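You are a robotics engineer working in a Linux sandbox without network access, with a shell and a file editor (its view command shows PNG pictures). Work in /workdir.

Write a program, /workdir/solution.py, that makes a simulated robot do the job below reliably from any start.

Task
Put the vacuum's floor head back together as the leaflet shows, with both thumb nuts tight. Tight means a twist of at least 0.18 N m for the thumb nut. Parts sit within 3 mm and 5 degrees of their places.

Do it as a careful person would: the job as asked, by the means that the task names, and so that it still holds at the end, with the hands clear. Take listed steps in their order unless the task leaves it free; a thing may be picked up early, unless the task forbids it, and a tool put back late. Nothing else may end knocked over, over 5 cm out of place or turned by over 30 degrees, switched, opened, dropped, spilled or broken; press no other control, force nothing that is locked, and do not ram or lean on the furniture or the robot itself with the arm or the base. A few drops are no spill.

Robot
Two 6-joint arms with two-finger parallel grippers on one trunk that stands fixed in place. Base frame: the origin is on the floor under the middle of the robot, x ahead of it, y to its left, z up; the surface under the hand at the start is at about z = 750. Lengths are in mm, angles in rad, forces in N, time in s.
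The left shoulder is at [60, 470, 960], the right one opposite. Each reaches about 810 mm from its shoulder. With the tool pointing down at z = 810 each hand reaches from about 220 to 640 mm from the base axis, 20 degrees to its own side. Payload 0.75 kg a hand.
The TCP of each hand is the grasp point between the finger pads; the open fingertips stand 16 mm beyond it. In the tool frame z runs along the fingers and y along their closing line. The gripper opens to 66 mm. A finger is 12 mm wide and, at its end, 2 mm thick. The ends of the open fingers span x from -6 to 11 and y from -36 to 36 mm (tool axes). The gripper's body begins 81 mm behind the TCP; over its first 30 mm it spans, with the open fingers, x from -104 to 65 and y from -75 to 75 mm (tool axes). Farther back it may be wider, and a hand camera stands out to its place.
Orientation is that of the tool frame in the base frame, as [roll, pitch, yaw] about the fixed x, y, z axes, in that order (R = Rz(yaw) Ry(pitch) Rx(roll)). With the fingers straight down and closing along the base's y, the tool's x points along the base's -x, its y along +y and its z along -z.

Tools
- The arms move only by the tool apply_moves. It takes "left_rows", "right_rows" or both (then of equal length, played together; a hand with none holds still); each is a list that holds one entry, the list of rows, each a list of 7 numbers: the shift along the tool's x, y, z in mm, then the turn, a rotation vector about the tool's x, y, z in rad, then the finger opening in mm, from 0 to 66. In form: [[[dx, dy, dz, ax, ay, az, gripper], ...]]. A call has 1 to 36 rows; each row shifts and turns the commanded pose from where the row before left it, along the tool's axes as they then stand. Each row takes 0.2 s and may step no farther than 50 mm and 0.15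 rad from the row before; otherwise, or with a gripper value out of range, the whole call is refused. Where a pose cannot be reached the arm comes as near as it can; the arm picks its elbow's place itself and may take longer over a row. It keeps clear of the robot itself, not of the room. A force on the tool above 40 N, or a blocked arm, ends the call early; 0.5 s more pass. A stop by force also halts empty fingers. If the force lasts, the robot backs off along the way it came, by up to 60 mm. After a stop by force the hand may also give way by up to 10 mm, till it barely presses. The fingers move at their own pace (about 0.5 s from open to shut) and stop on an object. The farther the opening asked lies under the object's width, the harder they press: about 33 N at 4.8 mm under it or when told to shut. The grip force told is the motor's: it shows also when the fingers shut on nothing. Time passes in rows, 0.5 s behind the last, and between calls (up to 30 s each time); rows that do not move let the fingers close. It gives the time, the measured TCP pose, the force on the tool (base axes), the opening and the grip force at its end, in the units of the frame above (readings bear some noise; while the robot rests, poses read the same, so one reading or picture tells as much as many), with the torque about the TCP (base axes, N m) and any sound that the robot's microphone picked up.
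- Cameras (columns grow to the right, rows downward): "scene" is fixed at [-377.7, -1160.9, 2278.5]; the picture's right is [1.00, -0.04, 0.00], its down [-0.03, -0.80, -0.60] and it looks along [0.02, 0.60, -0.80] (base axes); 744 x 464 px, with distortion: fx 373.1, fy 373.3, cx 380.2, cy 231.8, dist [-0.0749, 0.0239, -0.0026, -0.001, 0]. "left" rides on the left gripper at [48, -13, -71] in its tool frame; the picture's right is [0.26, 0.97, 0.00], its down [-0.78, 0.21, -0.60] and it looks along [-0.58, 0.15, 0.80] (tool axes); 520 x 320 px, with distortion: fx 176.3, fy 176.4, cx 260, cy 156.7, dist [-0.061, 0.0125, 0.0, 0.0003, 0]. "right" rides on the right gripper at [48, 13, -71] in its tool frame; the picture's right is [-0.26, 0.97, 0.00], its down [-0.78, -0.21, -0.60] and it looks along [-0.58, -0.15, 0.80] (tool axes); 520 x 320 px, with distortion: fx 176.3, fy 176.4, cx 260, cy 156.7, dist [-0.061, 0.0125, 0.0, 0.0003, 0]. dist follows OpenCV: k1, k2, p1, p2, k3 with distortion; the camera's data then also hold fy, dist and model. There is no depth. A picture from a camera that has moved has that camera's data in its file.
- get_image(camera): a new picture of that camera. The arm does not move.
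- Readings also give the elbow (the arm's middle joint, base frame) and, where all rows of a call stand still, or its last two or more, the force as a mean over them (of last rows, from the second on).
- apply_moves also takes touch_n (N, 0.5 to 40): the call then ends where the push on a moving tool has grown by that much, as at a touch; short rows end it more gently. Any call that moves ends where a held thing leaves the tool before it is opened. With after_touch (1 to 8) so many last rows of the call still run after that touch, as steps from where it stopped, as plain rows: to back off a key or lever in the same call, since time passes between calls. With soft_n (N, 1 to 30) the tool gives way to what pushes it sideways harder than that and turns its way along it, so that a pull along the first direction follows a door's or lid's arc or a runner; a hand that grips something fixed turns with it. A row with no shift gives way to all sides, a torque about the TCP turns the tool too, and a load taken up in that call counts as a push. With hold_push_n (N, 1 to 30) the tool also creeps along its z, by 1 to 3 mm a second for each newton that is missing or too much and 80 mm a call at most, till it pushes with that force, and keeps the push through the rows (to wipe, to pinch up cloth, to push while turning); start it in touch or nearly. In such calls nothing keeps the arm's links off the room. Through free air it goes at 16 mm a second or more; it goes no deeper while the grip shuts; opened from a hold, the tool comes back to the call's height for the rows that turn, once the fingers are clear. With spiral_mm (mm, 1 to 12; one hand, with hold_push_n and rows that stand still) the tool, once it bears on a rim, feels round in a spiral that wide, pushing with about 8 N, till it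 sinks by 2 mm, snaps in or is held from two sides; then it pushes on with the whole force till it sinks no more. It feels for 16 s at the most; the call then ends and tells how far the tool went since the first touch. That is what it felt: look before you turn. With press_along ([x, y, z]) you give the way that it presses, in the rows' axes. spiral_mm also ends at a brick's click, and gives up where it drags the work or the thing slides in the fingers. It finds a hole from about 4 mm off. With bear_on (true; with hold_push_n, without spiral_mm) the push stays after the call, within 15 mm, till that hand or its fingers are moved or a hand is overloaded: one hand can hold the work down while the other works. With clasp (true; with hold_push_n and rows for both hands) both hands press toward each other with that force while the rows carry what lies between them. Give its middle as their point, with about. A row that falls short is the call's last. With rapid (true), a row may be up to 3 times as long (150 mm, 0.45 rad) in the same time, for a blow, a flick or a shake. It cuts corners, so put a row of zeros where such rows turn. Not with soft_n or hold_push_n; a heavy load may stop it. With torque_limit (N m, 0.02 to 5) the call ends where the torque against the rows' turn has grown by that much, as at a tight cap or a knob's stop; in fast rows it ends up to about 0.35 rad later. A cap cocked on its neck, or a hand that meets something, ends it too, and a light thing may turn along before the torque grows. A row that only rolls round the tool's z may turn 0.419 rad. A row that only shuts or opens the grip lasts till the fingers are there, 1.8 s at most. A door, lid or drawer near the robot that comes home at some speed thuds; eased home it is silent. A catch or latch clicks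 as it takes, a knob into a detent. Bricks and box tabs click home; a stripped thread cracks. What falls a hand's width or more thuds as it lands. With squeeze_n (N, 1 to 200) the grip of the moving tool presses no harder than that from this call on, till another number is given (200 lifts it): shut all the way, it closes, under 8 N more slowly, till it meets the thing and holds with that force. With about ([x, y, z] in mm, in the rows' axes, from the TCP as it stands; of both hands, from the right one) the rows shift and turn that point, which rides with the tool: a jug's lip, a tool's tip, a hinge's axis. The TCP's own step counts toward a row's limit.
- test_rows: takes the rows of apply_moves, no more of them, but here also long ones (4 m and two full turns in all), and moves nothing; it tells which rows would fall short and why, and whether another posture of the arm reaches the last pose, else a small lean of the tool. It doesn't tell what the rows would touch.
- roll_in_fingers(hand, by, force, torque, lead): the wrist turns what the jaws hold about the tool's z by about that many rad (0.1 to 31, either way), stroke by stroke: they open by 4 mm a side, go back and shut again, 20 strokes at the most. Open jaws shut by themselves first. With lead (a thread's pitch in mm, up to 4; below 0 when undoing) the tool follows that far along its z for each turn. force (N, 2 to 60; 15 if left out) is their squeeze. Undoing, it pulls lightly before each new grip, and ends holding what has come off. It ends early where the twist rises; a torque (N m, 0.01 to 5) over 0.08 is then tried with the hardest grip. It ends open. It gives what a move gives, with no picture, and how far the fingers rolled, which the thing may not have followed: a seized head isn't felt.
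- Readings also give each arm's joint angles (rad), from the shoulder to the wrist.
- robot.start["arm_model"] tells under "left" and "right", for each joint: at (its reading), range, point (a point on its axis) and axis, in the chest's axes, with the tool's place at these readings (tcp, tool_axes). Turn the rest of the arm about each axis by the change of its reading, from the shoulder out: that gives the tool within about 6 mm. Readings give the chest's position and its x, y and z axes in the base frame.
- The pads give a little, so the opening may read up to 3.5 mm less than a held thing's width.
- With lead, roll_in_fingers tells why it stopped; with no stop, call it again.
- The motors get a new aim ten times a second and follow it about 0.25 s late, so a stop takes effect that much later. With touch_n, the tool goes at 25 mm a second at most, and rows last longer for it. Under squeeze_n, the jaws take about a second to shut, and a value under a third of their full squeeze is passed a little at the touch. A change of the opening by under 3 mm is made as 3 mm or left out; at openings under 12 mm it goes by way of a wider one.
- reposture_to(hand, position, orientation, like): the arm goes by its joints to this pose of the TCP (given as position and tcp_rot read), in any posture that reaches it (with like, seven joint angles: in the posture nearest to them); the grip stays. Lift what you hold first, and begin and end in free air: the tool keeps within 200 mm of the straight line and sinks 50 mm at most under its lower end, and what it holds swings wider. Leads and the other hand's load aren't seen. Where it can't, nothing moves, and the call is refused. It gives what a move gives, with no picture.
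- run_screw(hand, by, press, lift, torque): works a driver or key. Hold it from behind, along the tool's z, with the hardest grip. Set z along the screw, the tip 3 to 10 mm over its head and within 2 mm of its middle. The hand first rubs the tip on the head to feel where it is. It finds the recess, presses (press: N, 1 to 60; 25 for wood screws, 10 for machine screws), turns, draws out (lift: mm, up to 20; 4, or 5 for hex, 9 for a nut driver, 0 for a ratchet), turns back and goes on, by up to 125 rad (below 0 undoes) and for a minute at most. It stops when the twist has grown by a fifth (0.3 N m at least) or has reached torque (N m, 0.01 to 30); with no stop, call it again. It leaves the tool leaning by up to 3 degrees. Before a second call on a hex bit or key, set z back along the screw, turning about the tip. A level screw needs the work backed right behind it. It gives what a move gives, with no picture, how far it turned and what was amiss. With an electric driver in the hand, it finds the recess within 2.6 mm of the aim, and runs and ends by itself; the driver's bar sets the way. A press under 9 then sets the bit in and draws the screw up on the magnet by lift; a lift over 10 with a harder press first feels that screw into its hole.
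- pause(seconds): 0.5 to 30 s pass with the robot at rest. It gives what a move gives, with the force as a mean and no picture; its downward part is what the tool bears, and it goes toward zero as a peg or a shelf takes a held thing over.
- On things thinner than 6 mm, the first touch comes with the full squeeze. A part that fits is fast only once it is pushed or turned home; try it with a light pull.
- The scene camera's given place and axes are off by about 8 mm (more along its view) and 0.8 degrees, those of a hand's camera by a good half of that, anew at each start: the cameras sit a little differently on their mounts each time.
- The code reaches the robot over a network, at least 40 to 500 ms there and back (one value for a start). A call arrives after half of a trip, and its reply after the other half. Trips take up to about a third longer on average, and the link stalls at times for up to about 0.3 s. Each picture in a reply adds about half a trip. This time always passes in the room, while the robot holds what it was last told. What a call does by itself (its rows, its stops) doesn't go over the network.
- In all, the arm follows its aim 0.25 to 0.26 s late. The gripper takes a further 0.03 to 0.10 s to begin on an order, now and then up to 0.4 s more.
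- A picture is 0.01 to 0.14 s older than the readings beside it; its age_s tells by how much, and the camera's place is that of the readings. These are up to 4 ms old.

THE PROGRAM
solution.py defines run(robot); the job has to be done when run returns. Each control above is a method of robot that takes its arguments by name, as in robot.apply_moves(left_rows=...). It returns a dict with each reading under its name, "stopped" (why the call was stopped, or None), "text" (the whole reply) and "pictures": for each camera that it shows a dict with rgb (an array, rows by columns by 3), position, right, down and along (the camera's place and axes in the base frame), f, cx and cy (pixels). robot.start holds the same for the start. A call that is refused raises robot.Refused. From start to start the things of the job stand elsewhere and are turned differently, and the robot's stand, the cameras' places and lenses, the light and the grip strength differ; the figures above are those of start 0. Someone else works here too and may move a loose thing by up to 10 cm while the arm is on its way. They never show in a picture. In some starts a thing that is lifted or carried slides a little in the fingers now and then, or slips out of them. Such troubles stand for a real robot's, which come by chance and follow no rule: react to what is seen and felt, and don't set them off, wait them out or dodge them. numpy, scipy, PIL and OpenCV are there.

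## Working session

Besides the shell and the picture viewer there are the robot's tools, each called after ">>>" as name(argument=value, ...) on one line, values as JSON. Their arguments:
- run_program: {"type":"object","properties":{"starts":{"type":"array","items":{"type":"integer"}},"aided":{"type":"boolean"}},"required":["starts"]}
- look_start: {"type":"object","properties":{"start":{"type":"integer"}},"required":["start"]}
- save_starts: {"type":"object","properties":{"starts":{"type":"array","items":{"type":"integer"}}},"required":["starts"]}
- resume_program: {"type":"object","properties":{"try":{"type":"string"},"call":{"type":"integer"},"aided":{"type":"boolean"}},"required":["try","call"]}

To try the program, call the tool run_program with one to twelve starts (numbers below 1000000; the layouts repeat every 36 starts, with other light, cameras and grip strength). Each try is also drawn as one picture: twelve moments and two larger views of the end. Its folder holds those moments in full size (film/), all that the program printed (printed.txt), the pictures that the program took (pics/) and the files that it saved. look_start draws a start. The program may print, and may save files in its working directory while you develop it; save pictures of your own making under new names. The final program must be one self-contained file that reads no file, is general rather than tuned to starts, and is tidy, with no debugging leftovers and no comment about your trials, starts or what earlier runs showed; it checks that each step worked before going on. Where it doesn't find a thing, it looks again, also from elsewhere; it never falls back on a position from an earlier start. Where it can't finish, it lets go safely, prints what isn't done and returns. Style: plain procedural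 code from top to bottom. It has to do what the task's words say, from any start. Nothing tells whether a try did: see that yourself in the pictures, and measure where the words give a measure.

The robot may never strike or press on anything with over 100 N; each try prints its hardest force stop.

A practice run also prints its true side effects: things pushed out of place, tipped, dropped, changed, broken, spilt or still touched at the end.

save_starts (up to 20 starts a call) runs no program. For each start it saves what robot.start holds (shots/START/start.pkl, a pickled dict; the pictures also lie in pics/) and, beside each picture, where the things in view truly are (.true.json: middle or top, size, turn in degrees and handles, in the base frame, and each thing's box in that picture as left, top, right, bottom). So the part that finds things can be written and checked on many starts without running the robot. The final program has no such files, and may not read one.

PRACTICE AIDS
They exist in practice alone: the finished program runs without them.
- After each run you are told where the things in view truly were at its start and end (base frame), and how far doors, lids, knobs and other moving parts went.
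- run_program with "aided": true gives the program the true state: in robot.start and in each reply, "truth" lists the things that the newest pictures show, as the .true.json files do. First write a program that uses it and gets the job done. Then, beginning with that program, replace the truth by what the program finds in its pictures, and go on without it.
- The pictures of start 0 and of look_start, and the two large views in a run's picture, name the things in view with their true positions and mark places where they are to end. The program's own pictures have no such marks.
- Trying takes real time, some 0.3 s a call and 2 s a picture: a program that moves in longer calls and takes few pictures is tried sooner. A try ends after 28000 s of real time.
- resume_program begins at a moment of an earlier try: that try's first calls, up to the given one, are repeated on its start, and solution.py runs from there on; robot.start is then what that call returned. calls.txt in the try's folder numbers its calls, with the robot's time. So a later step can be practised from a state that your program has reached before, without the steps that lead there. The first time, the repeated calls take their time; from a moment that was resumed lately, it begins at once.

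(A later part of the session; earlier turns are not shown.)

```bash
cd /workdir && cat src/a_geom.py src/b_move.py
```

```text
"""Puts the vacuum's floor head together: bearing blocks, brush roller, wheels, sole plate, thumb nuts.

All places are in the board's frame: its origin is the middle of the mat, x points away from the
robot, z up. The hand cameras find themselves from the mat's printed grid, which also calibrates
the arms. Parts are found by colour and measured by fitting their edges. Lengths are in mm.
"""
from types import SimpleNamespace

import cv2
import numpy as np
import scipy.fft
from scipy.optimize import least_squares
from scipy.spatial import ConvexHull, cKDTree
from scipy.spatial.transform import Rotation

S = SimpleNamespace()  # what the program knows as it runs
HANDS = ("left", "right")
SIDE = {"left": 1, "right": -1}
OTHER = {"left": "right", "right": "left"}
X, Y, Z = np.eye(3)


class Trouble(Exception):
    """A step cannot be finished."""


# ---------------------------------------------------------------- poses (4 x 4 matrices)

def turn(vector):
    return cv2.Rodrigues(np.array(vector, float))[0]


def turn_of(R):
    return Rotation.from_matrix(R[:3, :3]).as_rotvec()


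def pose(place=(0, 0, 0), R=np.eye(3)):
    T = np.eye(4)
    T[:3, :3], T[:3, 3] = R[:3, :3], place
    return T


def flat(x, y, z=0, yaw=0):
    return pose((x, y, z), turn(yaw * Z))


def inv(T):
    return pose(-T[:3, :3].T @ T[:3, 3], T[:3, :3].T)


def carry(T, points):
    return np.asarray(points, float) @ T[:3, :3].T + T[:3, 3]


def nudge(T, step):
    """T shifted by step[:3] and turned about its own origin by step[3:], in the outer axes."""
    return pose(T[:3, 3] + step[:3], turn(step[3:]) @ T[:3, :3])


def gap(A, B):
    """The step that nudges A onto B."""
    return np.r_[B[:3, 3] - A[:3, 3], turn_of(B[:3, :3] @ A[:3, :3].T)]


def shifted(T, by):
    return pose(T[:3, 3] + by, T)


def backed(T, by):
    """T drawn back along its own z."""
    return shifted(T, -by * T[:3, 2])


def norm(v):
    return np.linalg.norm(v, axis=-1)


def unit(v):
    return v / np.maximum(norm(v), 1e-9)[..., None]


def wrap(angle, period=2 * np.pi):
    return (angle + period / 2) % period - period / 2


def heading(v):
    return np.arctan2(v[1], v[0])


# ---------------------------------------------------------------- the arms

SHOULDER = {hand: np.array([60., 470 * SIDE[hand], 960]) for hand in HANDS}
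UPPER_ARM, FOREARM, WRIST = np.array([59.55, 0, 300]), 300., 199.75
TIP = pose((3.5, 0, 16))  # the middle between the fingertips, in the tool's frame
DOWN = np.diag([-1., 1, -1])
LOWEST = np.array([-2.6, -1.6, .36, -1.9, .25, -3.0])
HIGHEST = np.array([2.6, 1.17, 2.9, 1.9, 2.15, 3.0])
FRICTION = np.array([4.3, 12.5, 7.5, 2.5, 2.5, 4.5]) / 1000  # by how much a moving joint trails its command
STIFFNESS = np.array([73, 265, 230, 50, 100, 20]) * 1000  # N mm for each rad


def forward(hand, q):
    """The TCP's pose in the base frame at the joint angles q."""
    waist = turn(q[0] * Z)
    forearm = waist @ turn((q[1] + q[2] - np.pi / 2) * Y)
    wrist = SHOULDER[hand] + waist @ turn(q[1] * Y) @ UPPER_ARM + FOREARM * forearm[:, 0]
    R = forearm @ turn(q[3] * X) @ turn(q[4] * Y) @ turn(q[5] * X) @ turn(np.pi / 2 * Y)
    return pose(wrist + WRIST * R[:, 2], R)


def backward(hand, T):
    """The joint angles for a pose of the TCP in the base frame; a stretched arm beyond its reach."""
    d = T[:3, 3] - WRIST * T[:3, 2] - SHOULDER[hand]
    upper, crank = norm(UPPER_ARM), np.arctan2(UPPER_ARM[0], UPPER_ARM[2])
    span = min(norm(d), upper + FOREARM - 1e-3)
    waist = heading(d)
    shoulder = (np.arctan2(norm(d[:2]), d[2]) - crank
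                - np.arccos((upper ** 2 + span ** 2 - FOREARM ** 2) / (2 * upper * span)))
    elbow = np.pi + crank - np.arccos((upper ** 2 + FOREARM ** 2 - span ** 2) / (2 * upper * FOREARM))
    M = (turn(waist * Z) @ turn((shoulder + elbow - np.pi / 2) * Y)).T @ T[:3, :3] @ turn(-np.pi / 2 * Y)
    return np.array([waist, shoulder, elbow, np.arctan2(M[1, 0], -M[2, 0]),
                     np.arccos(np.clip(M[0, 0], -1, 1)), np.arctan2(M[0, 1], M[0, 2])])


# S.cal holds the board's x, y, z and yaw in the base frame, then for each hand the errors of its
# six joint readings and of its camera's mount. S.cov is the covariance of all these.
OFFSETS = {"left": slice(4, 10), "right": slice(16, 22)}
MOUNT = {"left": slice(10, 16), "right": slice(22, 28)}


def tip_at(hand, q=None, cal=None):
    """Where the fingertips truly are over the board when the joints read q."""
    q, cal = S.q[hand] if q is None else q, S.cal if cal is None else cal
    return inv(flat(*cal[:4])) @ forward(hand, q + cal[OFFSETS[hand]]) @ TIP


def joints_for(hand, T):
    return backward(hand, flat(*S.cal[:4]) @ T @ inv(TIP)) - S.cal[OFFSETS[hand]]


def reaches(hand, *poses):
    angles = np.array([joints_for(hand, T) for T in poses])
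    both = np.r_[angles, angles + S.cal[OFFSETS[hand]]]
    return bool(np.all(both > LOWEST) and np.all(both < HIGHEST))


def strain(hand, T):
    """How awkward a pose is for the arm: 0 at ease, more with a stretched elbow or a wound-up wrist."""
    q = joints_for(hand, T)
    return 8 * max(0, .8 - q[2]) + .1 * abs(q[5]) + 4 * max(0, abs(q[5]) - 2.5) + 4 * max(0, .5 - q[4])


def mount(hand, cal=None):
    """The camera's pose in the frame of the fingertips."""
    return nudge(S.mount[hand], (S.cal if cal is None else cal)[MOUNT[hand]])


def downward(place, yaw=0., lean=(0, 0, 0)):
    """A pose of the fingertips; at yaw 0 they close along y and the camera is on the robot's side."""
    return pose(place, turn(lean) @ turn(yaw * Z) @ DOWN)


def outward(hand, place):
    """The axis about which the tool leans so that its tips reach farther toward place."""
    return np.cross(unit((place - carry(inv(flat(*S.cal[:4])), SHOULDER[hand])) * [1, 1, 0]), Z)


# ---------------------------------------------------------------- moving

def read(reply):
    S.reply = reply
    for hand in HANDS:
        R = Rotation.from_euler("xyz", reply[hand + "_tcp_rot"]).as_matrix()
        S.q[hand] = backward(hand, pose(reply[hand + "_position"], R))
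        S.width[hand] = reply[hand + "_grip_width"]


def send(hand, steps, **options):
    """Plays steps in the tool's axes, a row each; gives why they were cut short, or None."""
    rows = [[*map(float, step), float(S.grip[hand])] for step in steps]
    for first in range(0, len(rows), 36):
        reply = S.robot.apply_moves(**{hand + "_rows": [rows[first:first + 36]]}, **options)
        read(reply)
        if reply["stopped"] or "out of reach" in reply["text"]:
            S.aim[hand] = S.q[hand].copy()
            return reply["stopped"] or "out of reach"
    return None


def play(hand, aims, rest=2, **options):
    """Commands the joint angles in aims, a row each."""
    poses = [forward(hand, q) for q in [S.aim[hand], *aims]]
    steps = [inv(A) @ B for A, B in zip(poses, poses[1:])] + [np.eye(4)] * rest
    stopped = send(hand, [np.r_[T[:3, 3], turn_of(T)] for T in steps], **options)
    if stopped:
        raise Trouble(f"the {hand} arm was stopped: {stopped}")
    if S.held and hand == S.out and S.width[hand] < 4:
        raise Trouble(f"the {S.held.kind} has slipped out of the fingers")
    S.aim[hand] = aims[-1] if len(aims) else S.aim[hand]


def roll(hand, angle, step=.4, **options):
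    """Turns the last joint alone to that angle; gives why it was cut short, or None."""
    by = angle - S.q[hand][5]
    count = int(abs(by) / step) + 1
    stopped = send(hand, [[0, 0, 0, 0, 0, by / count]] * count + [[0] * 6] * 2, **options)
    if not stopped:
        lead = np.r_[(S.aim[hand] - S.q[hand])[:5], by]
        S.aim[hand] = S.q[hand] + np.clip(lead, -FRICTION, FRICTION)
    return stopped


def line(hand, q0, q1, speed):
    """Joint angles, a row apart, that take the wrist along a straight line, easing in and out."""
    A, B = forward(hand, q0), forward(hand, q1)
    wrists = [T[:3, 3] - WRIST * T[:3, 2] for T in (A, B)]
    length = max(norm(B[:3, 3] - A[:3, 3]), norm(wrists[1] - wrists[0]))
    count = int(max(length / (speed * .2), np.abs(q1 - q0).sum() / .4, norm(gap(A, B)[3:]) / .08,
                    abs(q1[5] - q0[5]) / .07)) + 1
    path = []
    for t in np.arange(1, count + 1) / count:
        t -= .4 * np.sin(2 * np.pi * t) / (2 * np.pi)
        axis = unit(A[:3, 2] + t * (B[:3, 2] - A[:3, 2]))
        across = unit(np.cross(axis, A[:3, 0] if abs(axis @ A[:3, 0]) < .9 else A[:3, 1]))
        R = np.c_[across, np.cross(axis, across), axis]
        q = backward(hand, pose(wrists[0] + t * (wrists[1] - wrists[0]) + WRIST * axis, R))
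        path.append(np.r_[q[:5], q0[5] + t * (q1[5] - q0[5])])
    return path


def follow(hand, path, free=True, **options):
    """Takes the joints along path, leading each one by its friction in the way that it moves."""
    lead, at, aims = S.aim[hand] - S.q[hand], S.q[hand], []
    for q in path:
        moves = np.abs(q - at) > .0008
        lead, at = np.where(moves, FRICTION * np.sign(q - at), lead), np.where(moves, q, at)
        aims.append(at + lead)
    play(hand, aims, **options)
    if free:
        S.aim[hand] = S.q[hand] + lead


def glide(hand, *poses, speed=140, **options):
    """Moves the fingertips through the poses in straight lines."""
    if not reaches(hand, poses[-1]):
        raise Trouble(f"the {hand} arm cannot reach far enough")
    path = [S.q[hand]]
    for T in poses:
        path += line(hand, path[-1], joints_for(hand, T), speed)
    follow(hand, path[1:], **options)


def slopes(hand, q):
    """How the fingertips shift and turn with each joint."""
    return np.array([gap(tip_at(hand, q), tip_at(hand, q + 1e-4 * e)) / 1e-4 for e in np.eye(6)])


def creep(hand, place, height_matters=.3):
    """One small shift of the command, chosen so that the joints' friction leaves the tips at place."""
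    q, now, lead = S.q[hand], tip_at(hand), S.aim[hand] - S.q[hand]
    J = slopes(hand, q)
    wanted, best = place - now[:3, 3], place - now[:3, 3]
    for spacing in (1, .2):
        shifts = best + spacing * np.mgrid[-8:9, -8:9, -8:9].reshape(3, -1).T
        pull = lead + shifts @ np.linalg.inv(J)[:3]
        motion = (pull - np.clip(pull, -FRICTION, FRICTION)) @ J
        best = shifts[np.argmin((((motion[:, :3] - wanted) * [1, 1, height_matters]) ** 2).sum(1)
                                + (25 * norm(motion[:, 3:])) ** 2 + .004 * norm(shifts - wanted) ** 2)]
    start, shift = forward(hand, S.aim[hand]), turn(S.cal[3] * Z) @ best
    count = int(norm(shift) / 3) + 2
    play(hand, [backward(hand, shifted(start, shift * (i + 1) / count)) for i in range(count)], rest=1)
    moved = S.q[hand] - q
    S.aim[hand] = S.q[hand] + np.where(np.abs(moved) > .003, FRICTION * np.sign(moved),
                                       np.clip(S.aim[hand] - S.q[hand], -FRICTION, FRICTION))


def settle(hand, place, tolerance=.7, height_matters=.3):
    for _ in range(5):
        if norm((place - tip_at(hand)[:3, 3]) * [1, 1, height_matters]) < tolerance:
            break
        creep(hand, place, height_matters)


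def command(hand, aim, step=.012, rest=2):
    """Shifts the command evenly to the joint angles aim, wherever the arm itself gets."""
    count = int(np.abs(aim - S.aim[hand]).max() / step) + 1
    play(hand, list(np.linspace(S.aim[hand], aim, count + 1)[1:]), rest)


def relax(hand):
    """Takes the command back to where the arm is, so that it no longer presses."""
    command(hand, S.q[hand].copy())


def jaws(hand, width, **options):
    S.grip[hand] = width
    play(hand, [], rest=4, **options)
    return S.width[hand]


def raised(hand, T, height):
    """T lifted to at least that height, drawn in toward the shoulder as far as the reach needs."""
    T = shifted(T, Z * max(0, height - T[2, 3]))
    for _ in range(30):
        if reaches(hand, T):
            break
        T = shifted(T, 4 * np.cross(outward(hand, T[:3, 3]), Z))
    return T


def travel(hand, T, height=85):
    """Takes the fingertips to T over everything that stands on the board."""
    if S.out != hand:
        park(OTHER[hand])
        S.out = hand
    now = tip_at(hand)
    if norm(gap(now, T)[:2]) > 25 or norm(gap(now, T)[3:]) > .3:
        start = [raised(hand, now, height)] if now[2, 3] < height - 5 else []
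        glide(hand, *start, raised(hand, T, height) if T[2, 3] < height else T)
        if T[2, 3] >= height:
            return
    glide(hand, T, speed=80)


def park(hand):
    """Takes a hand out of the other's way, over its own end of the board."""
    now = tip_at(hand)
    T = inv(flat(*S.cal[:4])) @ downward((330, 400 * SIDE[hand], 960))
    if norm(gap(now, T)[:3]) > 40:
        glide(hand, raised(hand, now, 110), T)
```

```bash
cd /workdir && cat src/h_hand.py
```

```text
# ---------------------------------------------------------------- taking and putting down

def measure_held(hand, part):
    """Measures how the part sits between the fingers, where it may have slid or turned, and gives the picture."""
    view = look(hand)
    part.T = view.tip @ part.grip
    spread = np.array({"wheel": [1.5, .2, 1.5, .005, 0, .005], "nut": [1.5, .3, 1.5, .005, .02, 0]}.get(
        part.kind, [1.5, .5, 1.5, .02, .1, .02]))
    T, share, count = fit(part.kind, part.T, [view], spread, others(part), view.tip)
    if share < SEEN[part.kind] + .05:
        slid = fit(part.kind, part.T, [view], spread + [2.5, 0, 1.5, 0, .2 * (spread[4] > 0), 0], others(part), view.tip)
        T, share, count = slid if slid[1] > share + .05 else (T, share, count)
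    note("held", part, T, share, count, [view])
    if share > .38 and count > 15:
        part.T = T
        part.grip = grip_of(part, view.tip)
    return view


def close_on(hand, T, opening, width):
    """Goes in to the pose T and shuts the fingers on something of that width."""
    S.grip[hand] = opening
    glide(hand, before(T), backed(T, 22), speed=60)
    for back in (14, 7):
        creep(hand, backed(T, back)[:3, 3])
    settle(hand, T[:3, 3], 1, .7)
    if not -5 < jaws(hand, 0) - width < 3:
        raise Trouble(f"the fingers shut to {S.width[hand]:.0f} mm instead of {width} mm")


def take(part, seat):
    """Picks a part up, and gives the grasp."""
    for _ in range(3):
        grasp, guess = plan(part, seat), part.T
        S.grip[grasp.hand] = 66
        travel(grasp.hand, before(grasp.T))
        if not refit(part, [look(grasp.hand)], [3, 3, .7, .01, .01, .1]):
            raise Trouble(f"the {part.kind} is not where it was")
        grasp.T, error = part.T @ inv(guess) @ grasp.T, gap(guess, part.T)
        if (norm(error[:3]) < 6 and norm(error[3:]) < .2 and reaches(grasp.hand, grasp.T)
                and finger_room(grasp.T, grasp.opening, part) > 1):
            break
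    else:
        raise Trouble(f"no grip on the {part.kind} was settled")
    hand = grasp.hand
    close_on(hand, grasp.T, grasp.opening, grasp.width)
    say("took", part.kind, hand, grasp.direct, G(tip_at(hand), grasp.T), "width", S.width[hand])
    part.grip = grip_of(part, tip_at(hand))
    part.grip[1, 3] *= part.kind == "plate"
    S.held = part
    glide(hand, raised(hand, shifted(tip_at(hand), 25 * Z), 0), raised(hand, tip_at(hand), 75), speed=80)
    measure_held(hand, part)
    return grasp


def bring(hand, part, T, height):
    """Moves a held part to that height over the pose T, setting it straight first if need be."""
    tip = shifted(T, height * Z) @ inv(part.grip)
    if norm(gap(tip_at(hand), tip)[3:]) > .015:
        glide(hand, shifted(tip, 4 * Z), speed=40)
    settle(hand, tip[:3, 3])


def lower(hand, part, T, *heights):
    for height in heights:
        creep(hand, (shifted(T, height * Z) @ inv(part.grip))[:3, 3])
    part.T = tip_at(hand) @ part.grip


def let_go(hand, spare=8):
    """Opens the fingers a little and draws them back."""
    relax(hand)
    S.held = None
    jaws(hand, min(66, S.width[hand] + 2 + spare))
    glide(hand, raised(hand, before(tip_at(hand)), 0), speed=50)


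def put_down(hand, part, opening, taker):
    found = free_place(hand, part, part.grip, opening, taker)
    if found is None:
        raise Trouble(f"there is no free place for the {part.kind}")
    T = found[1]
    travel(hand, shifted(T, 30 * Z) @ inv(part.grip))
    measure_held(hand, part)
    bring(hand, part, T, 10)
    lower(hand, part, T, 4, -1)
    let_go(hand)
    part.T = T


# ---------------------------------------------------------------- the steps of the leaflet

def hover(hand, part, place, height):
    """Holds the part over a pose in the housing and measures both."""
    travel(hand, shifted(S.housing.T @ place, height * Z) @ inv(part.grip))
    measure_housing([measure_held(hand, part)])


def insert_block(hand, part, place):
    """Dips one lower corner of the block into the slot, draws it into the slot's corner and stands it up."""
    side = SIDE[hand]
    corner, vertex = np.array([-38, 109.9 * side, 40]), np.array([23.5, -6 * side, -18])

    def at(x, y, z, tilt=1., rock=1., twist=.025):
        R = turn(-twist * side * Z) @ turn(.18 * tilt * side * X) @ turn(.09 * rock * Y)
        return pose(corner + [x, -y * side, z] - R @ vertex, R @ place[:3, :3])

    def tip(*where):
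        return S.housing.T @ at(*where) @ inv(part.grip)

    for _ in range(3):
        hover(hand, part, at(-2, -3.5, 0), 10)
        bring(hand, part, S.housing.T @ at(-2, -3.5, 0), 3)
        creep(hand, tip(-2, -3.5, -2.5)[:3, 3])
        glide(hand, tip(1, 2, -4), tip(1.5, 2, -6, .8, 0), tip(1.5, 2, -7, .6, 0, -.03), tip(1.5, 2, -7.5, .3, 0, .03),
              tip(1, 1.5, -8, 0, 0, -.025), tip(1, 1, -9, 0, 0, 0), speed=15, free=False)
        measure_held(hand, part)
        say("block z", part.T[2, 3])
        if part.T[2, 3] < 52:
            glide(hand, tip(-.5, -.5, -38, 0, 0, 0), speed=40, free=False)
            return let_go(hand)
        relax(hand)
        glide(hand, shifted(tip_at(hand), 15 * Z), speed=40)
    raise Trouble("the block does not enter its slot")


def centre_roller(hand, part, place, height):
    """Brings the held roller midway between the blocks, where nothing else would centre it, and lets it go."""
    for _ in range(4):
        measure_housing([measure_held(hand, part)])
        T = shifted(S.housing.T @ place, height * Z)
        say("roller", G(T, part.T))
        if abs(gap(T, part.T)[1]) < .7:
            break
        settle(hand, (T @ inv(part.grip))[:3, 3], .5, .1)
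    let_go(hand, 2)


def insert_roller(hand, part, place):
    hover(hand, part, place, 38)
    bring(hand, part, S.housing.T @ place, 28)
    lower(hand, part, S.housing.T @ place, 20, 14, 9)
    centre_roller(hand, part, place, 9)


def shift_roller(part, seat):
    """Pinches the top of the roller as it lies in its bearings, and slides it along them."""
    T = min((S.housing.T @ downward((-62, 0, 30), yaw) for yaw in (np.pi / 2, -np.pi / 2)),
            key=lambda T: strain("left", T))
    S.grip["left"] = 66
    travel("left", before(T))
    measure_housing([look("left")])
    T[:2, 3] = carry(S.housing.T, (-62, 0, 30))[:2]
    close_on("left", T, 34, 29)
    part.grip, S.held = grip_of(part, tip_at("left")), part
    centre_roller("left", part, seat.T, 1)


def insert_wheel(hand, part, place):
    """Dips one rim of the wheel into its pocket, draws it to the pocket's wall and stands it up."""
    def at(y, z, tilt):
        return nudge(place, np.array([0, y, z * SIDE[hand], tilt, 0, 0]) * SIDE[hand])

    for _ in range(3):
        hover(hand, part, at(0, 0, .12), 36)
        bring(hand, part, S.housing.T @ at(0, 0, .12), 28)
        lower(hand, part, S.housing.T @ at(0, 0, .12), 21)
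        glide(hand, *[S.housing.T @ at(*where) @ inv(part.grip)
                      for where in ((-5, 20, .12), (-3.5, 18, .06), (-1, 15, 0))], speed=15, free=False)
        measure_held(hand, part)
        say("wheel in", G(S.housing.T @ place, part.T))
        if part.T[2, 3] < place[2, 3] + 20.5:
            lower(hand, part, S.housing.T @ place, 10, 4, 0)
            say("wheel", G(S.housing.T @ place, part.T))
            return let_go(hand)
        relax(hand)
        glide(hand, shifted(tip_at(hand), 15 * Z), speed=40)
    raise Trouble("the wheel does not enter its pocket")


def feel_onto_stud(hand, part, T, mouth, tilt, reach, pull=(0, 0, 0), depth=9):
    """Draws a tilted hole over a stud's top in sweeps until it hooks on, then levels and sinks it.

    T is the part's pose with the hole's mouth on the stud's top. Gives how far it has sunk."""
    top = carry(T, mouth)
    across = -outward(hand, top)
    out = np.cross(across, Z)

    def at(ahead, aside, down, lean=1., twist=0., pulled=0.):
        R = turn(twist * Z) @ turn(lean * tilt) @ T[:3, :3]
        place = top + (ahead - .4 * np.clip(down, 0, 4)) * out + aside * across - down * Z + pulled * np.array(pull)
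        return pose(place - R @ mouth, R) @ inv(part.grip)

    def sunk():
        return top[2] - carry(tip_at(hand) @ part.grip, mouth)[2]

    glide(hand, at(-reach - 9, 0, -12), speed=40)
    glide(hand, at(-reach - 3, 0, -4), speed=20)
    for ahead in np.arange(-reach, reach + 1.5, 1.25):
        glide(hand, at(ahead - .6, 1.5 + reach, 3), at(ahead, -1.5 - reach, 3.5), speed=10, free=False)
        d = carry(tip_at(hand) @ part.grip, mouth) - top
        say("sweep", d @ out, d @ across, d[2])
        if sunk() > 2:
            glide(hand, at(ahead, 0, 6, .7, .02), at(ahead, 0, 8, .5, -.02, .5), at(0, 0, 9, .3, .015, 1),
                  at(0, 0, (9 + depth) / 2, 0, -.015, 1), at(0, 0, depth, 0, 0, .5), speed=10, free=False)
            break
    return sunk()


def insert_plate(hand, part, place):
    T = shifted(S.housing.T @ place, 15 * Z)
    for reach in (2.5, 4, 6):
        travel(hand, shifted(T, 15 * Z) @ inv(part.grip))
        measure_held(hand, part)
        sunk = feel_onto_stud(hand, part, T, np.array([28, 0, -7]), -.14 * Y, reach, -6 * X, 19)
        say("plate", G(T, tip_at(hand) @ part.grip))
        if sunk > 12:
            return let_go(hand)
        relax(hand)
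        glide(hand, shifted(tip_at(hand), 20 * Z), speed=30)
    raise Trouble("the plate does not go over the studs")


def twist(hand):
    """The torque with which the hand turns about its own z, as the motors tell it, in N m."""
    return -forward(hand, S.q[hand])[:3, 2] @ S.reply[hand + "_torque"]


def insert_nut(hand, part, place):
    """Feels the held nut onto its stud, on which it slides down to the thread."""
    for _ in range(5):
        hover(hand, part, place, 26)
        T = shifted(S.housing.T @ place, -1.5 * np.cross(Z, outward(hand, place[:3, 3])))
        lower(hand, part, T, 20, 15, 10)
        say("nut at", G(S.housing.T @ place, part.T))
        down = -tip_at(hand)[2, :3]
        if not send(hand, [[0] * 6] * 5, hold_push_n=8, spiral_mm=4, press_along=down.tolist()):
            send(hand, [[*down, 0, 0, 0]] * 12, touch_n=.5)  # a stop takes the command back to the arm
        S.aim[hand] = S.q[hand].copy()
        measure_housing([measure_held(hand, part)])
        miss = gap(S.housing.T @ place, part.T)
        say("nut on", G(S.housing.T @ place, part.T))
        if miss[2] < 8.5 and norm(miss[:2]) < 4.5 and part.T[2, 2] > .97:
            return let_go(hand)
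        glide(hand, shifted(tip_at(hand), 20 * Z), speed=30)
        if part.grip[2, 2] > -.98:
            raise Trouble("the nut has tipped in the fingers")
    raise Trouble("the nut does not go onto its stud")


def grip_nut(hand, part, angle):
    """Winds the open hand back to that angle, sets the wrist's axis over the nut and shuts the fingers."""
    tip = tip_at(hand)
    lean = np.cross(tip[:3, 2], -Z)
    if norm(lean) > .04:
        glide(hand, nudge(tip, np.r_[0, 0, 0, lean]), speed=30)
    roll(hand, angle - .1)
    roll(hand, angle)
    part.T = flat(*part.T[:3, 3])
    if not refit(part, [look(hand)], [2, 2, 2, .01, .01, 0]):
        raise Trouble("the nut is not on its stud")
    tip = tip_at(hand)
    place = np.r_[part.T[:2, 3], max(part.T[2, 3] - 3.5, 38.5)] + TIP[0, 3] * tip[:3, 0]
    settle(hand, place, 1.8, .8)
    say("  nut", part.T[:3, 3], tip[:3, 3] - place, tip_at(hand)[:3, 3] - place, norm(tip[:2, 2]))
    if not 20 < jaws(hand, 0) < 28:
        raise Trouble("the fingers missed the nut")


def idle_twist(hand):
    """What the wrist's own friction reads as while it turns freely."""
    readings = []
    for _ in range(6):
        roll(hand, S.q[hand][5] + .07)
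        readings.append(twist(hand))
    return np.mean(sorted(readings)[2:])


def tighten(hand, part):
    """Runs the nut down in long strokes, then tightens it in small steps until the twist is well over 0.18 N m."""
    S.grip[hand] = 35
    travel(hand, downward(part.T[:3, 3] + 12 * Z, -SIDE[hand]))
    idle, snug = idle_twist(hand), False
    for _ in range(16):
        grip_nut(hand, part, -1 if snug else -2.6)
        if snug and part.T[2, 3] < 41.5 and tip_at(hand)[2, 3] > 35.5:
            twists = []
            while S.q[hand][5] < 1 and max(twists, default=0) < .31:
                roll(hand, S.q[hand][5] + .07)
                twists.append(twist(hand) - idle)
                if S.width[hand] > 24.7 and twists[-1] > .24:
                    break
            say("  twists", idle, twists, S.width[hand])
            if max(twists) > .24:
                return let_go(hand)
            snug = max(twists) > .1
        else:
            snug = roll(hand, 2.6, .22, torque_limit=.15) is not None
        jaws(hand, 35)
    raise Trouble("the nut does not get tight")
```

```bash
cd /workdir && cat src/j_run.py src/i_board.py src/hook.py
```

```text
# ---------------------------------------------------------------- the whole job

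# The seats in the housing's frame, in the leaflet's order, and the hands that may fill them.
SEATS = [SimpleNamespace(kind=kind, T=flat(x, y * SIDE[hands[0]], z, yaw), hands=hands)
         for kind, x, y, z, yaw in (("block", -62, 116.4, 22, np.pi / 2), ("roller", -62, 0, 24.2, np.pi / 2),
                                    ("wheel", -2, 98.3, 25.5, np.pi / 2), ("plate", -30, 0, 37, 0), ("nut", -2, 52.3, 40, 0))
         for hands in ((("left",), ("right",)) if y else (HANDS,))]
INSERT = {"block": insert_block, "roller": insert_roller, "wheel": insert_wheel, "plate": insert_plate, "nut": insert_nut}
# How far off in mm and rad a part may be measured. A wheel that is in its pocket at all can only lie right.
PLAY = {"block": (2.6, .08), "roller": (1.8, .08), "wheel": (6, .15), "plate": (3.5, .05)}


def seated(part, seat):
    """Whether a part, as last measured, is in its seat; for a nut, on its stud."""
    T = pose(R=DOWN) @ grip_of(part, pose(R=DOWN))
    error = min((gap(S.housing.T @ seat.T @ flat(0, 0, 0, yaw), T) for yaw in headings(part.kind)),
                key=lambda error: norm(error[3:]))
    if norm(error[:3]) < 30: say("seat", part.kind, error[:3].round(1), (1000 * error[3:]).round())  # DEV
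    if part.kind == "nut":
        return norm(error[:2]) < 4 and error[2] < 8.5 and norm(error[3:5]) < .2
    return norm(error[:3]) < PLAY[part.kind][0] and norm(error[3:]) < PLAY[part.kind][1]


def inspect(part):
    """Measures a part from two sides; looks for it if it is not there."""
    place = part.T[:3, 3]
    views = views_about(place, 170, 2)
    if norm(place[:2] - [-30, 0]) < 150:
        measure_housing(views)
    if not refit(part, views, [2, 3 if part.kind == "roller" else 2, 2, .04, .04, .04]):
        forget(part)
        seek(part.kind, place)


def recover():
    """After a mishap: puts down what is still held, gets the hand clear and finds out how things stand."""
    hand, held = S.out, S.held
    if held is not None and S.width[hand] < 4:
        S.held = None
        forget(held)
    relax(hand)
    if S.held is None:
        let_go(hand)
    else:
        glide(hand, raised(hand, shifted(tip_at(hand), 25 * Z), 75), speed=40)
        put_down(hand, held, S.width[hand] + 12, hand)
    if S.astray:
        find_board(hand)
    if any(part is S.part for part in S.parts):
        inspect(S.part)
    elif S.part is not None and S.part.kind in missing():
        seek(S.part.kind, S.part.T[:3, 3])
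    S.part = None


def persist(tries, step, *arguments):
    """Does a step, and after each mishap does it again; True if it was done."""
    for attempt in range(tries):
        try:
            if S.mishap:
                recover()
                S.mishap = False
            step(*arguments)
            return True
        except (Trouble, S.robot.Refused) as trouble:
            print(f"Mishap: {trouble}.")
            S.mishap = True
    return False


def take_stock():
    for hand in HANDS:
        measure_mount(hand)
        find_board(hand)
    S.home = S.cal[[0, 1, 3]]
    find_parts(survey(OVERVIEW, 290))
    while missing():
        seek(missing()[0])


def clear_edges():
    """Moves in those parts that lie on or over the board's edge, and would fall off as it slides."""
    for part in S.parts:
        margin = 12 if part.kind in ("wheel", "roller") else 4
        if np.any(np.abs(part.T[:2, 3]) > np.array([190, 440]) - margin):
            S.part = part
            grasp = take(part, None)
            put_down(grasp.hand, part, grasp.opening, grasp.taker)
            inspect(part)
    S.part = None


def bring_board_near():
    goal = np.array([max(420, S.home[0] - 155), 0])
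    for _ in range(3):
        if S.cal[0] < goal[0] + 20 and abs(S.cal[1]) < 20:
            return
        haul_board(goal)


def next_part(seat):
    """The loose part for a seat: one that is in it or nearly, else the one farthest to the seat's side."""
    if not any(part.kind == seat.kind and not part.done for part in S.parts):
        seek(seat.kind)
    return min((part for part in S.parts if part.kind == seat.kind and not part.done),
               key=lambda part: (norm(part.T[:3, 3] - seat.T[:3, 3]) > 40, -part.T[1, 3] * seat.T[1, 3]))


def move(part, seat):
    """Takes a part to its seat if one grip will do, else to a place from which one will."""
    rehearsed = rehearse(part, seat) if part.kind == "plate" else None
    grasp = take(part, seat)
    found = grasp.direct and seating(grasp.hand, part.kind, part.grip, seat)
    if not found:
        return put_down(grasp.hand, part, grasp.opening, seat.hands[0])
    S.cal, S.cov = rehearsed or (S.cal, S.cov)
    INSERT[part.kind](grasp.hand, part, found[1])
    if part.kind != "nut":
        part.T = S.housing.T @ found[1]


def install(seat):
    for _ in range(5):
        part = S.part = next_part(seat)
        if seated(part, seat):
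            if part.kind == "nut":
                tighten(seat.hands[0], part)
            part.T, part.place, part.done, S.part = S.housing.T @ seat.T, seat.T, True, None
            return
        if part.kind == "roller" and norm(gap(S.housing.T @ seat.T, part.T)[:3] * [3, 1, 3]) < 12:
            shift_roller(part, seat)
        else:
            move(part, seat)
        inspect(part)
    raise Trouble(f"the {seat.kind} does not get into its seat")


def rehearse(part, seat):
    """Calibrates the empty hand where it will bring the plate, which will hide the mat from the camera."""
    grasp = plan(part, seat)
    if grasp.direct:
        T = S.housing.T @ seat.T @ inv(grip_of(part, grasp.T))
        S.grip[grasp.hand] = 66
        for height in (60, 25):
            travel(grasp.hand, shifted(T, height * Z))
            measure_housing([look(grasp.hand)])
    return S.cal.copy(), S.cov.copy()


def withdraw():
    for hand in HANDS:
        park(hand)


def begin(robot):
    S.robot, S.out, S.held, S.part, S.home = robot, None, None, None, None
    S.mishap = S.astray = False
    S.housing, S.parts = SimpleNamespace(kind="housing", T=flat(-2, 0), place=np.eye(4), done=True), []
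    S.q, S.width, S.grip = {}, {}, {hand: 66 for hand in HANDS}
    read(robot.start)
    S.aim, S.looked = dict(S.q), dict(S.q)
    S.mount = {hand: inv(forward(hand, S.q[hand]) @ TIP) @ camera_of(robot.start["pictures"][hand]) for hand in HANDS}
    S.cal = np.r_[520, 0, 759, np.zeros(25)]
    S.cov = np.diag(np.r_[80, 80, 2, .05, np.tile([.025] * 6 + [4] * 3 + [.006] * 3, 2)] ** 2)
# ---------------------------------------------------------------- sliding the board

def shove(hand, way, down, slack):
    """Moves the fingertips by way, bearing down with down N; after some slack the board comes along."""
    start, ahead, gone = tip_at(hand), 0, 0
    try:
        while gone < norm(way) - 10 and ahead < gone + 90:
            target = min(ahead, norm(way))
            q = joints_for(hand, shifted(start, unit(way) * target))
            force = (10 + (ahead - target) / 4) * unit(way) - down * Z
            command(hand, q + slopes(hand, q)[:, :3] @ force / STIFFNESS, step=.02)
            ahead, gone = ahead + 8, gap(start, tip_at(hand))[:3] @ unit(way)
        say("shove", ahead, G(start, tip_at(hand)), np.round(S.reply[hand + "_mean force"]))
        relax(hand)
    finally:
        moved = gap(start, tip_at(hand))[:3] - slack * unit(way)
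        S.cal[:2] += (turn(S.cal[3] * Z) @ moved)[:2]
        S.astray = True


def haul_board(goal):
    """Draws the board to where both arms reach the whole housing, by the housing's near wall."""
    way = turn(-S.cal[3] * Z) @ np.r_[goal - S.cal[:2], 0]
    options = []
    for hand in HANDS:
        for y in np.arange(-90, 91, 10):
            for lean in (0, .1, .2, .3):
                for yaw in (np.pi / 2, -np.pi / 2):
                    T = downward(carry(S.housing.T, (-88, y, 10)), yaw, -lean * SIDE[hand] * X)
                    if reaches(hand, T, before(T), shifted(T, way)) and finger_room(T, 24, S.housing) > 4:
                        twist = abs(np.cross(T[:3, 3], way)[2]) / 320 ** 2
                        options.append((10 * twist + lean + .05 * abs(joints_for(hand, T)[5]), len(options), hand, T))
    if not options:
        raise Trouble("the housing is out of reach")
    _, _, hand, T = min(options)
    say("haul", hand, way, T[:3, 3], T[:3, 2])
    S.grip[hand] = 24
    travel(hand, before(T))
    look(hand)
    glide(hand, before(T), backed(T, 12), speed=50)
    settle(hand, T[:3, 3], 1.5)
    if not 1 < jaws(hand, 0) < 10:
        raise Trouble("the fingers missed the housing's wall")
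    shove(hand, way, 5, 2)
    jaws(hand, 20)
    glide(hand, raised(hand, backed(tip_at(hand), 50), 0), speed=50)
    find_board(hand)


def push_board(way):
    """Pushes the board along x or y, with the shut fingertips on the mat against the housing."""
    along = unit(way)
    aside = np.clip(wrap(S.cal[3] - S.home[2]) * 280 ** 2 / norm(way), -60, 60)
    place = carry(S.housing.T, (-102, aside, 3) if along[0] else (-5, -137 * along[1], 3))
    way = way + 22 * along
    options = []
    for hand in HANDS:
        for yaw in np.arange(4) * np.pi / 2:
            for lean in (.3, .4, .5, .6):
                T = downward(place, yaw, lean * np.cross(along, Z))
                if (reaches(hand, T, before(T), shifted(T, way), before(shifted(T, way)))
                        and finger_room(shifted(T, 7 * along), 0, None) > 1):
                    options.append((strain(hand, T) + strain(hand, shifted(T, way)) + lean, len(options), hand, T))
    if not options:
        raise Trouble("the housing is out of reach")
    _, _, hand, T = min(options)
    say("push", hand, way, T[:3, 3], T[:3, 2])
    S.grip[hand] = 0
    travel(hand, before(T))
    glide(hand, backed(T, 12), speed=50)
    settle(hand, T[:3, 3], 2)
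    shove(hand, way, 6, 14)
    S.grip[hand] = 0
    glide(hand, raised(hand, before(tip_at(hand)), 0), speed=50)
    find_board(hand)


def return_board():
    """Pushes the board back to where it lay, stopping a little short of the things behind it."""
    for axis in (1, 0, 1, 0):
        way = turn(-S.cal[3] * Z) @ np.r_[S.home[:2] - [14, 0] - S.cal[:2], 0]
        say("return", way, S.cal[3] - S.home[2])
        if abs(way[axis]) > 16 and (axis == 1 or way[0] > 0):
            push_board(way * np.eye(3)[axis])
    if norm(S.home[:2] - S.cal[:2]) > 42:
        raise Trouble("the board is not back in its place")


# ---- dev only
import pickle, time, traceback, os
np.set_printoptions(precision=2, suppress=True, linewidth=220)
LOG=[]
class Spy:
    def __init__(s,r): s.r=r; s.start=r.start; s.Refused=r.Refused; s.n=0; LOG.append(('start',{},r.start))
    def __getattr__(s,name):
        def f(**kw):
            out=getattr(s.r,name)(**kw); s.n+=1; LOG.append((name,kw,out))
            if name!='get_image':
                ex=' | '.join(l for l in out['text'].split('\n') if not l.startswith(('left_','right_','chest','clock','stops so far')) and 'joints allow' not in l)
                if ex: print(f'   [{s.n}] {name}:',ex[:VERB])
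            return out
        return f
VERB=260
KEEP={}
def dump():
    pickle.dump(LOG,open('log.pkl','wb')); pickle.dump(KEEP,open('keep.pkl','wb'))
def truth(cam='scene'):
    r=S.robot.get_image(camera=cam); T=r.get('truth') or []
    return T['things'] if isinstance(T,dict) else T
KIND={'bearing block':'block','small wheel':'wheel','brush roller':'roller','sole plate':'plate','thumb nut':'nut','floor head housing':'housing'}
def true_parts(L=None):
    L=L or truth()
    b=[t for t in L if 'board' in t['name']][0]; B=flat(*b['centre'][:2],759,np.radians(b['yaw']+90)); P=[]
    for t in L:
        k=KIND.get(t['name'])
        if k and k!='housing': P.append(SimpleNamespace(kind=k,T=inv(B)@flat(*t['centre'],np.radians(t['yaw']+(90 if k=='plate' else 0))),tilt=t['tilt']))
    return P
def tell(kind=None):
    print('  TRUE',' | '.join(f"{p.kind} {p.T[:3,3].round(1)} {np.degrees(heading(p.T[:3,0])):.0f} t{p.tilt}" for p in true_parts() if kind in (None,p.kind)))
def store(v,parts=(),tag=''):
    KEEP.setdefault('views',[]).append({**{k:x for k,x in v.__dict__.items() if k in('hand','q','K','dist','width','located','cam','tip')},'rgb':v.rgb.astype(np.uint8),'free':v.free.astype(np.uint8),'parts':[SimpleNamespace(kind=p.kind,T=p.T.copy()) for p in parts],'tag':tag})
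def G(A,B):
    g=gap(A,B); return f"{g[:3].round(1)} {(g[3:]*1000).round(0)}"
def save_state():
    KEEP['S']={k:v for k,v in S.__dict__.items() if k not in('robot','reply','views')}; KEEP['cal']=S.cal; KEEP['mount']=S.mount
def short(x):
    if isinstance(x,(float,np.floating)): return f'{x:.2f}' if abs(x)<3 else f'{x:.1f}'
    if isinstance(x,(list,tuple)): return '('+' '.join(map(short,x))+')'
    return str(x)
def say(*a): print(f'[{S.robot.n}]',*map(short,a))
def note(tag,part,T,share,count,views):
    if LOUD: say('  ',tag,part.kind,G(part.T,T),f'{share:.2f} {count}')
    for v in views: store(v,[SimpleNamespace(kind=part.kind,T=T)],f'{S.robot.n} {tag} {part.kind} {share:.2f}')
LOUD=True
def checkpoint(name,loud=1):
    pickle.dump({'n':S.robot.n,'S':{k:v for k,v in S.__dict__.items() if k not in('robot','reply','views')}},open(f'cp_{name}.pkl','wb'))
def restore(robot,run,name):
    import glob
    c=pickle.load(open(glob.glob(f'/workdir/runs/{run}*/cp_{name}.pkl')[0],'rb')); S.__dict__.update(c['S']); S.robot=Spy(robot); S.robot.n=c['n']; S.reply=robot.start
def spy(view,lost,miss,count,share,information,odd):
    if GRID or odd>40 or count<7: say("     grid",int(lost),miss[:3].round(1),(miss[3:]*1000).round(),f"{count:.0f} {share:.2f} odd {odd:.0f}")
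GRID=False
```

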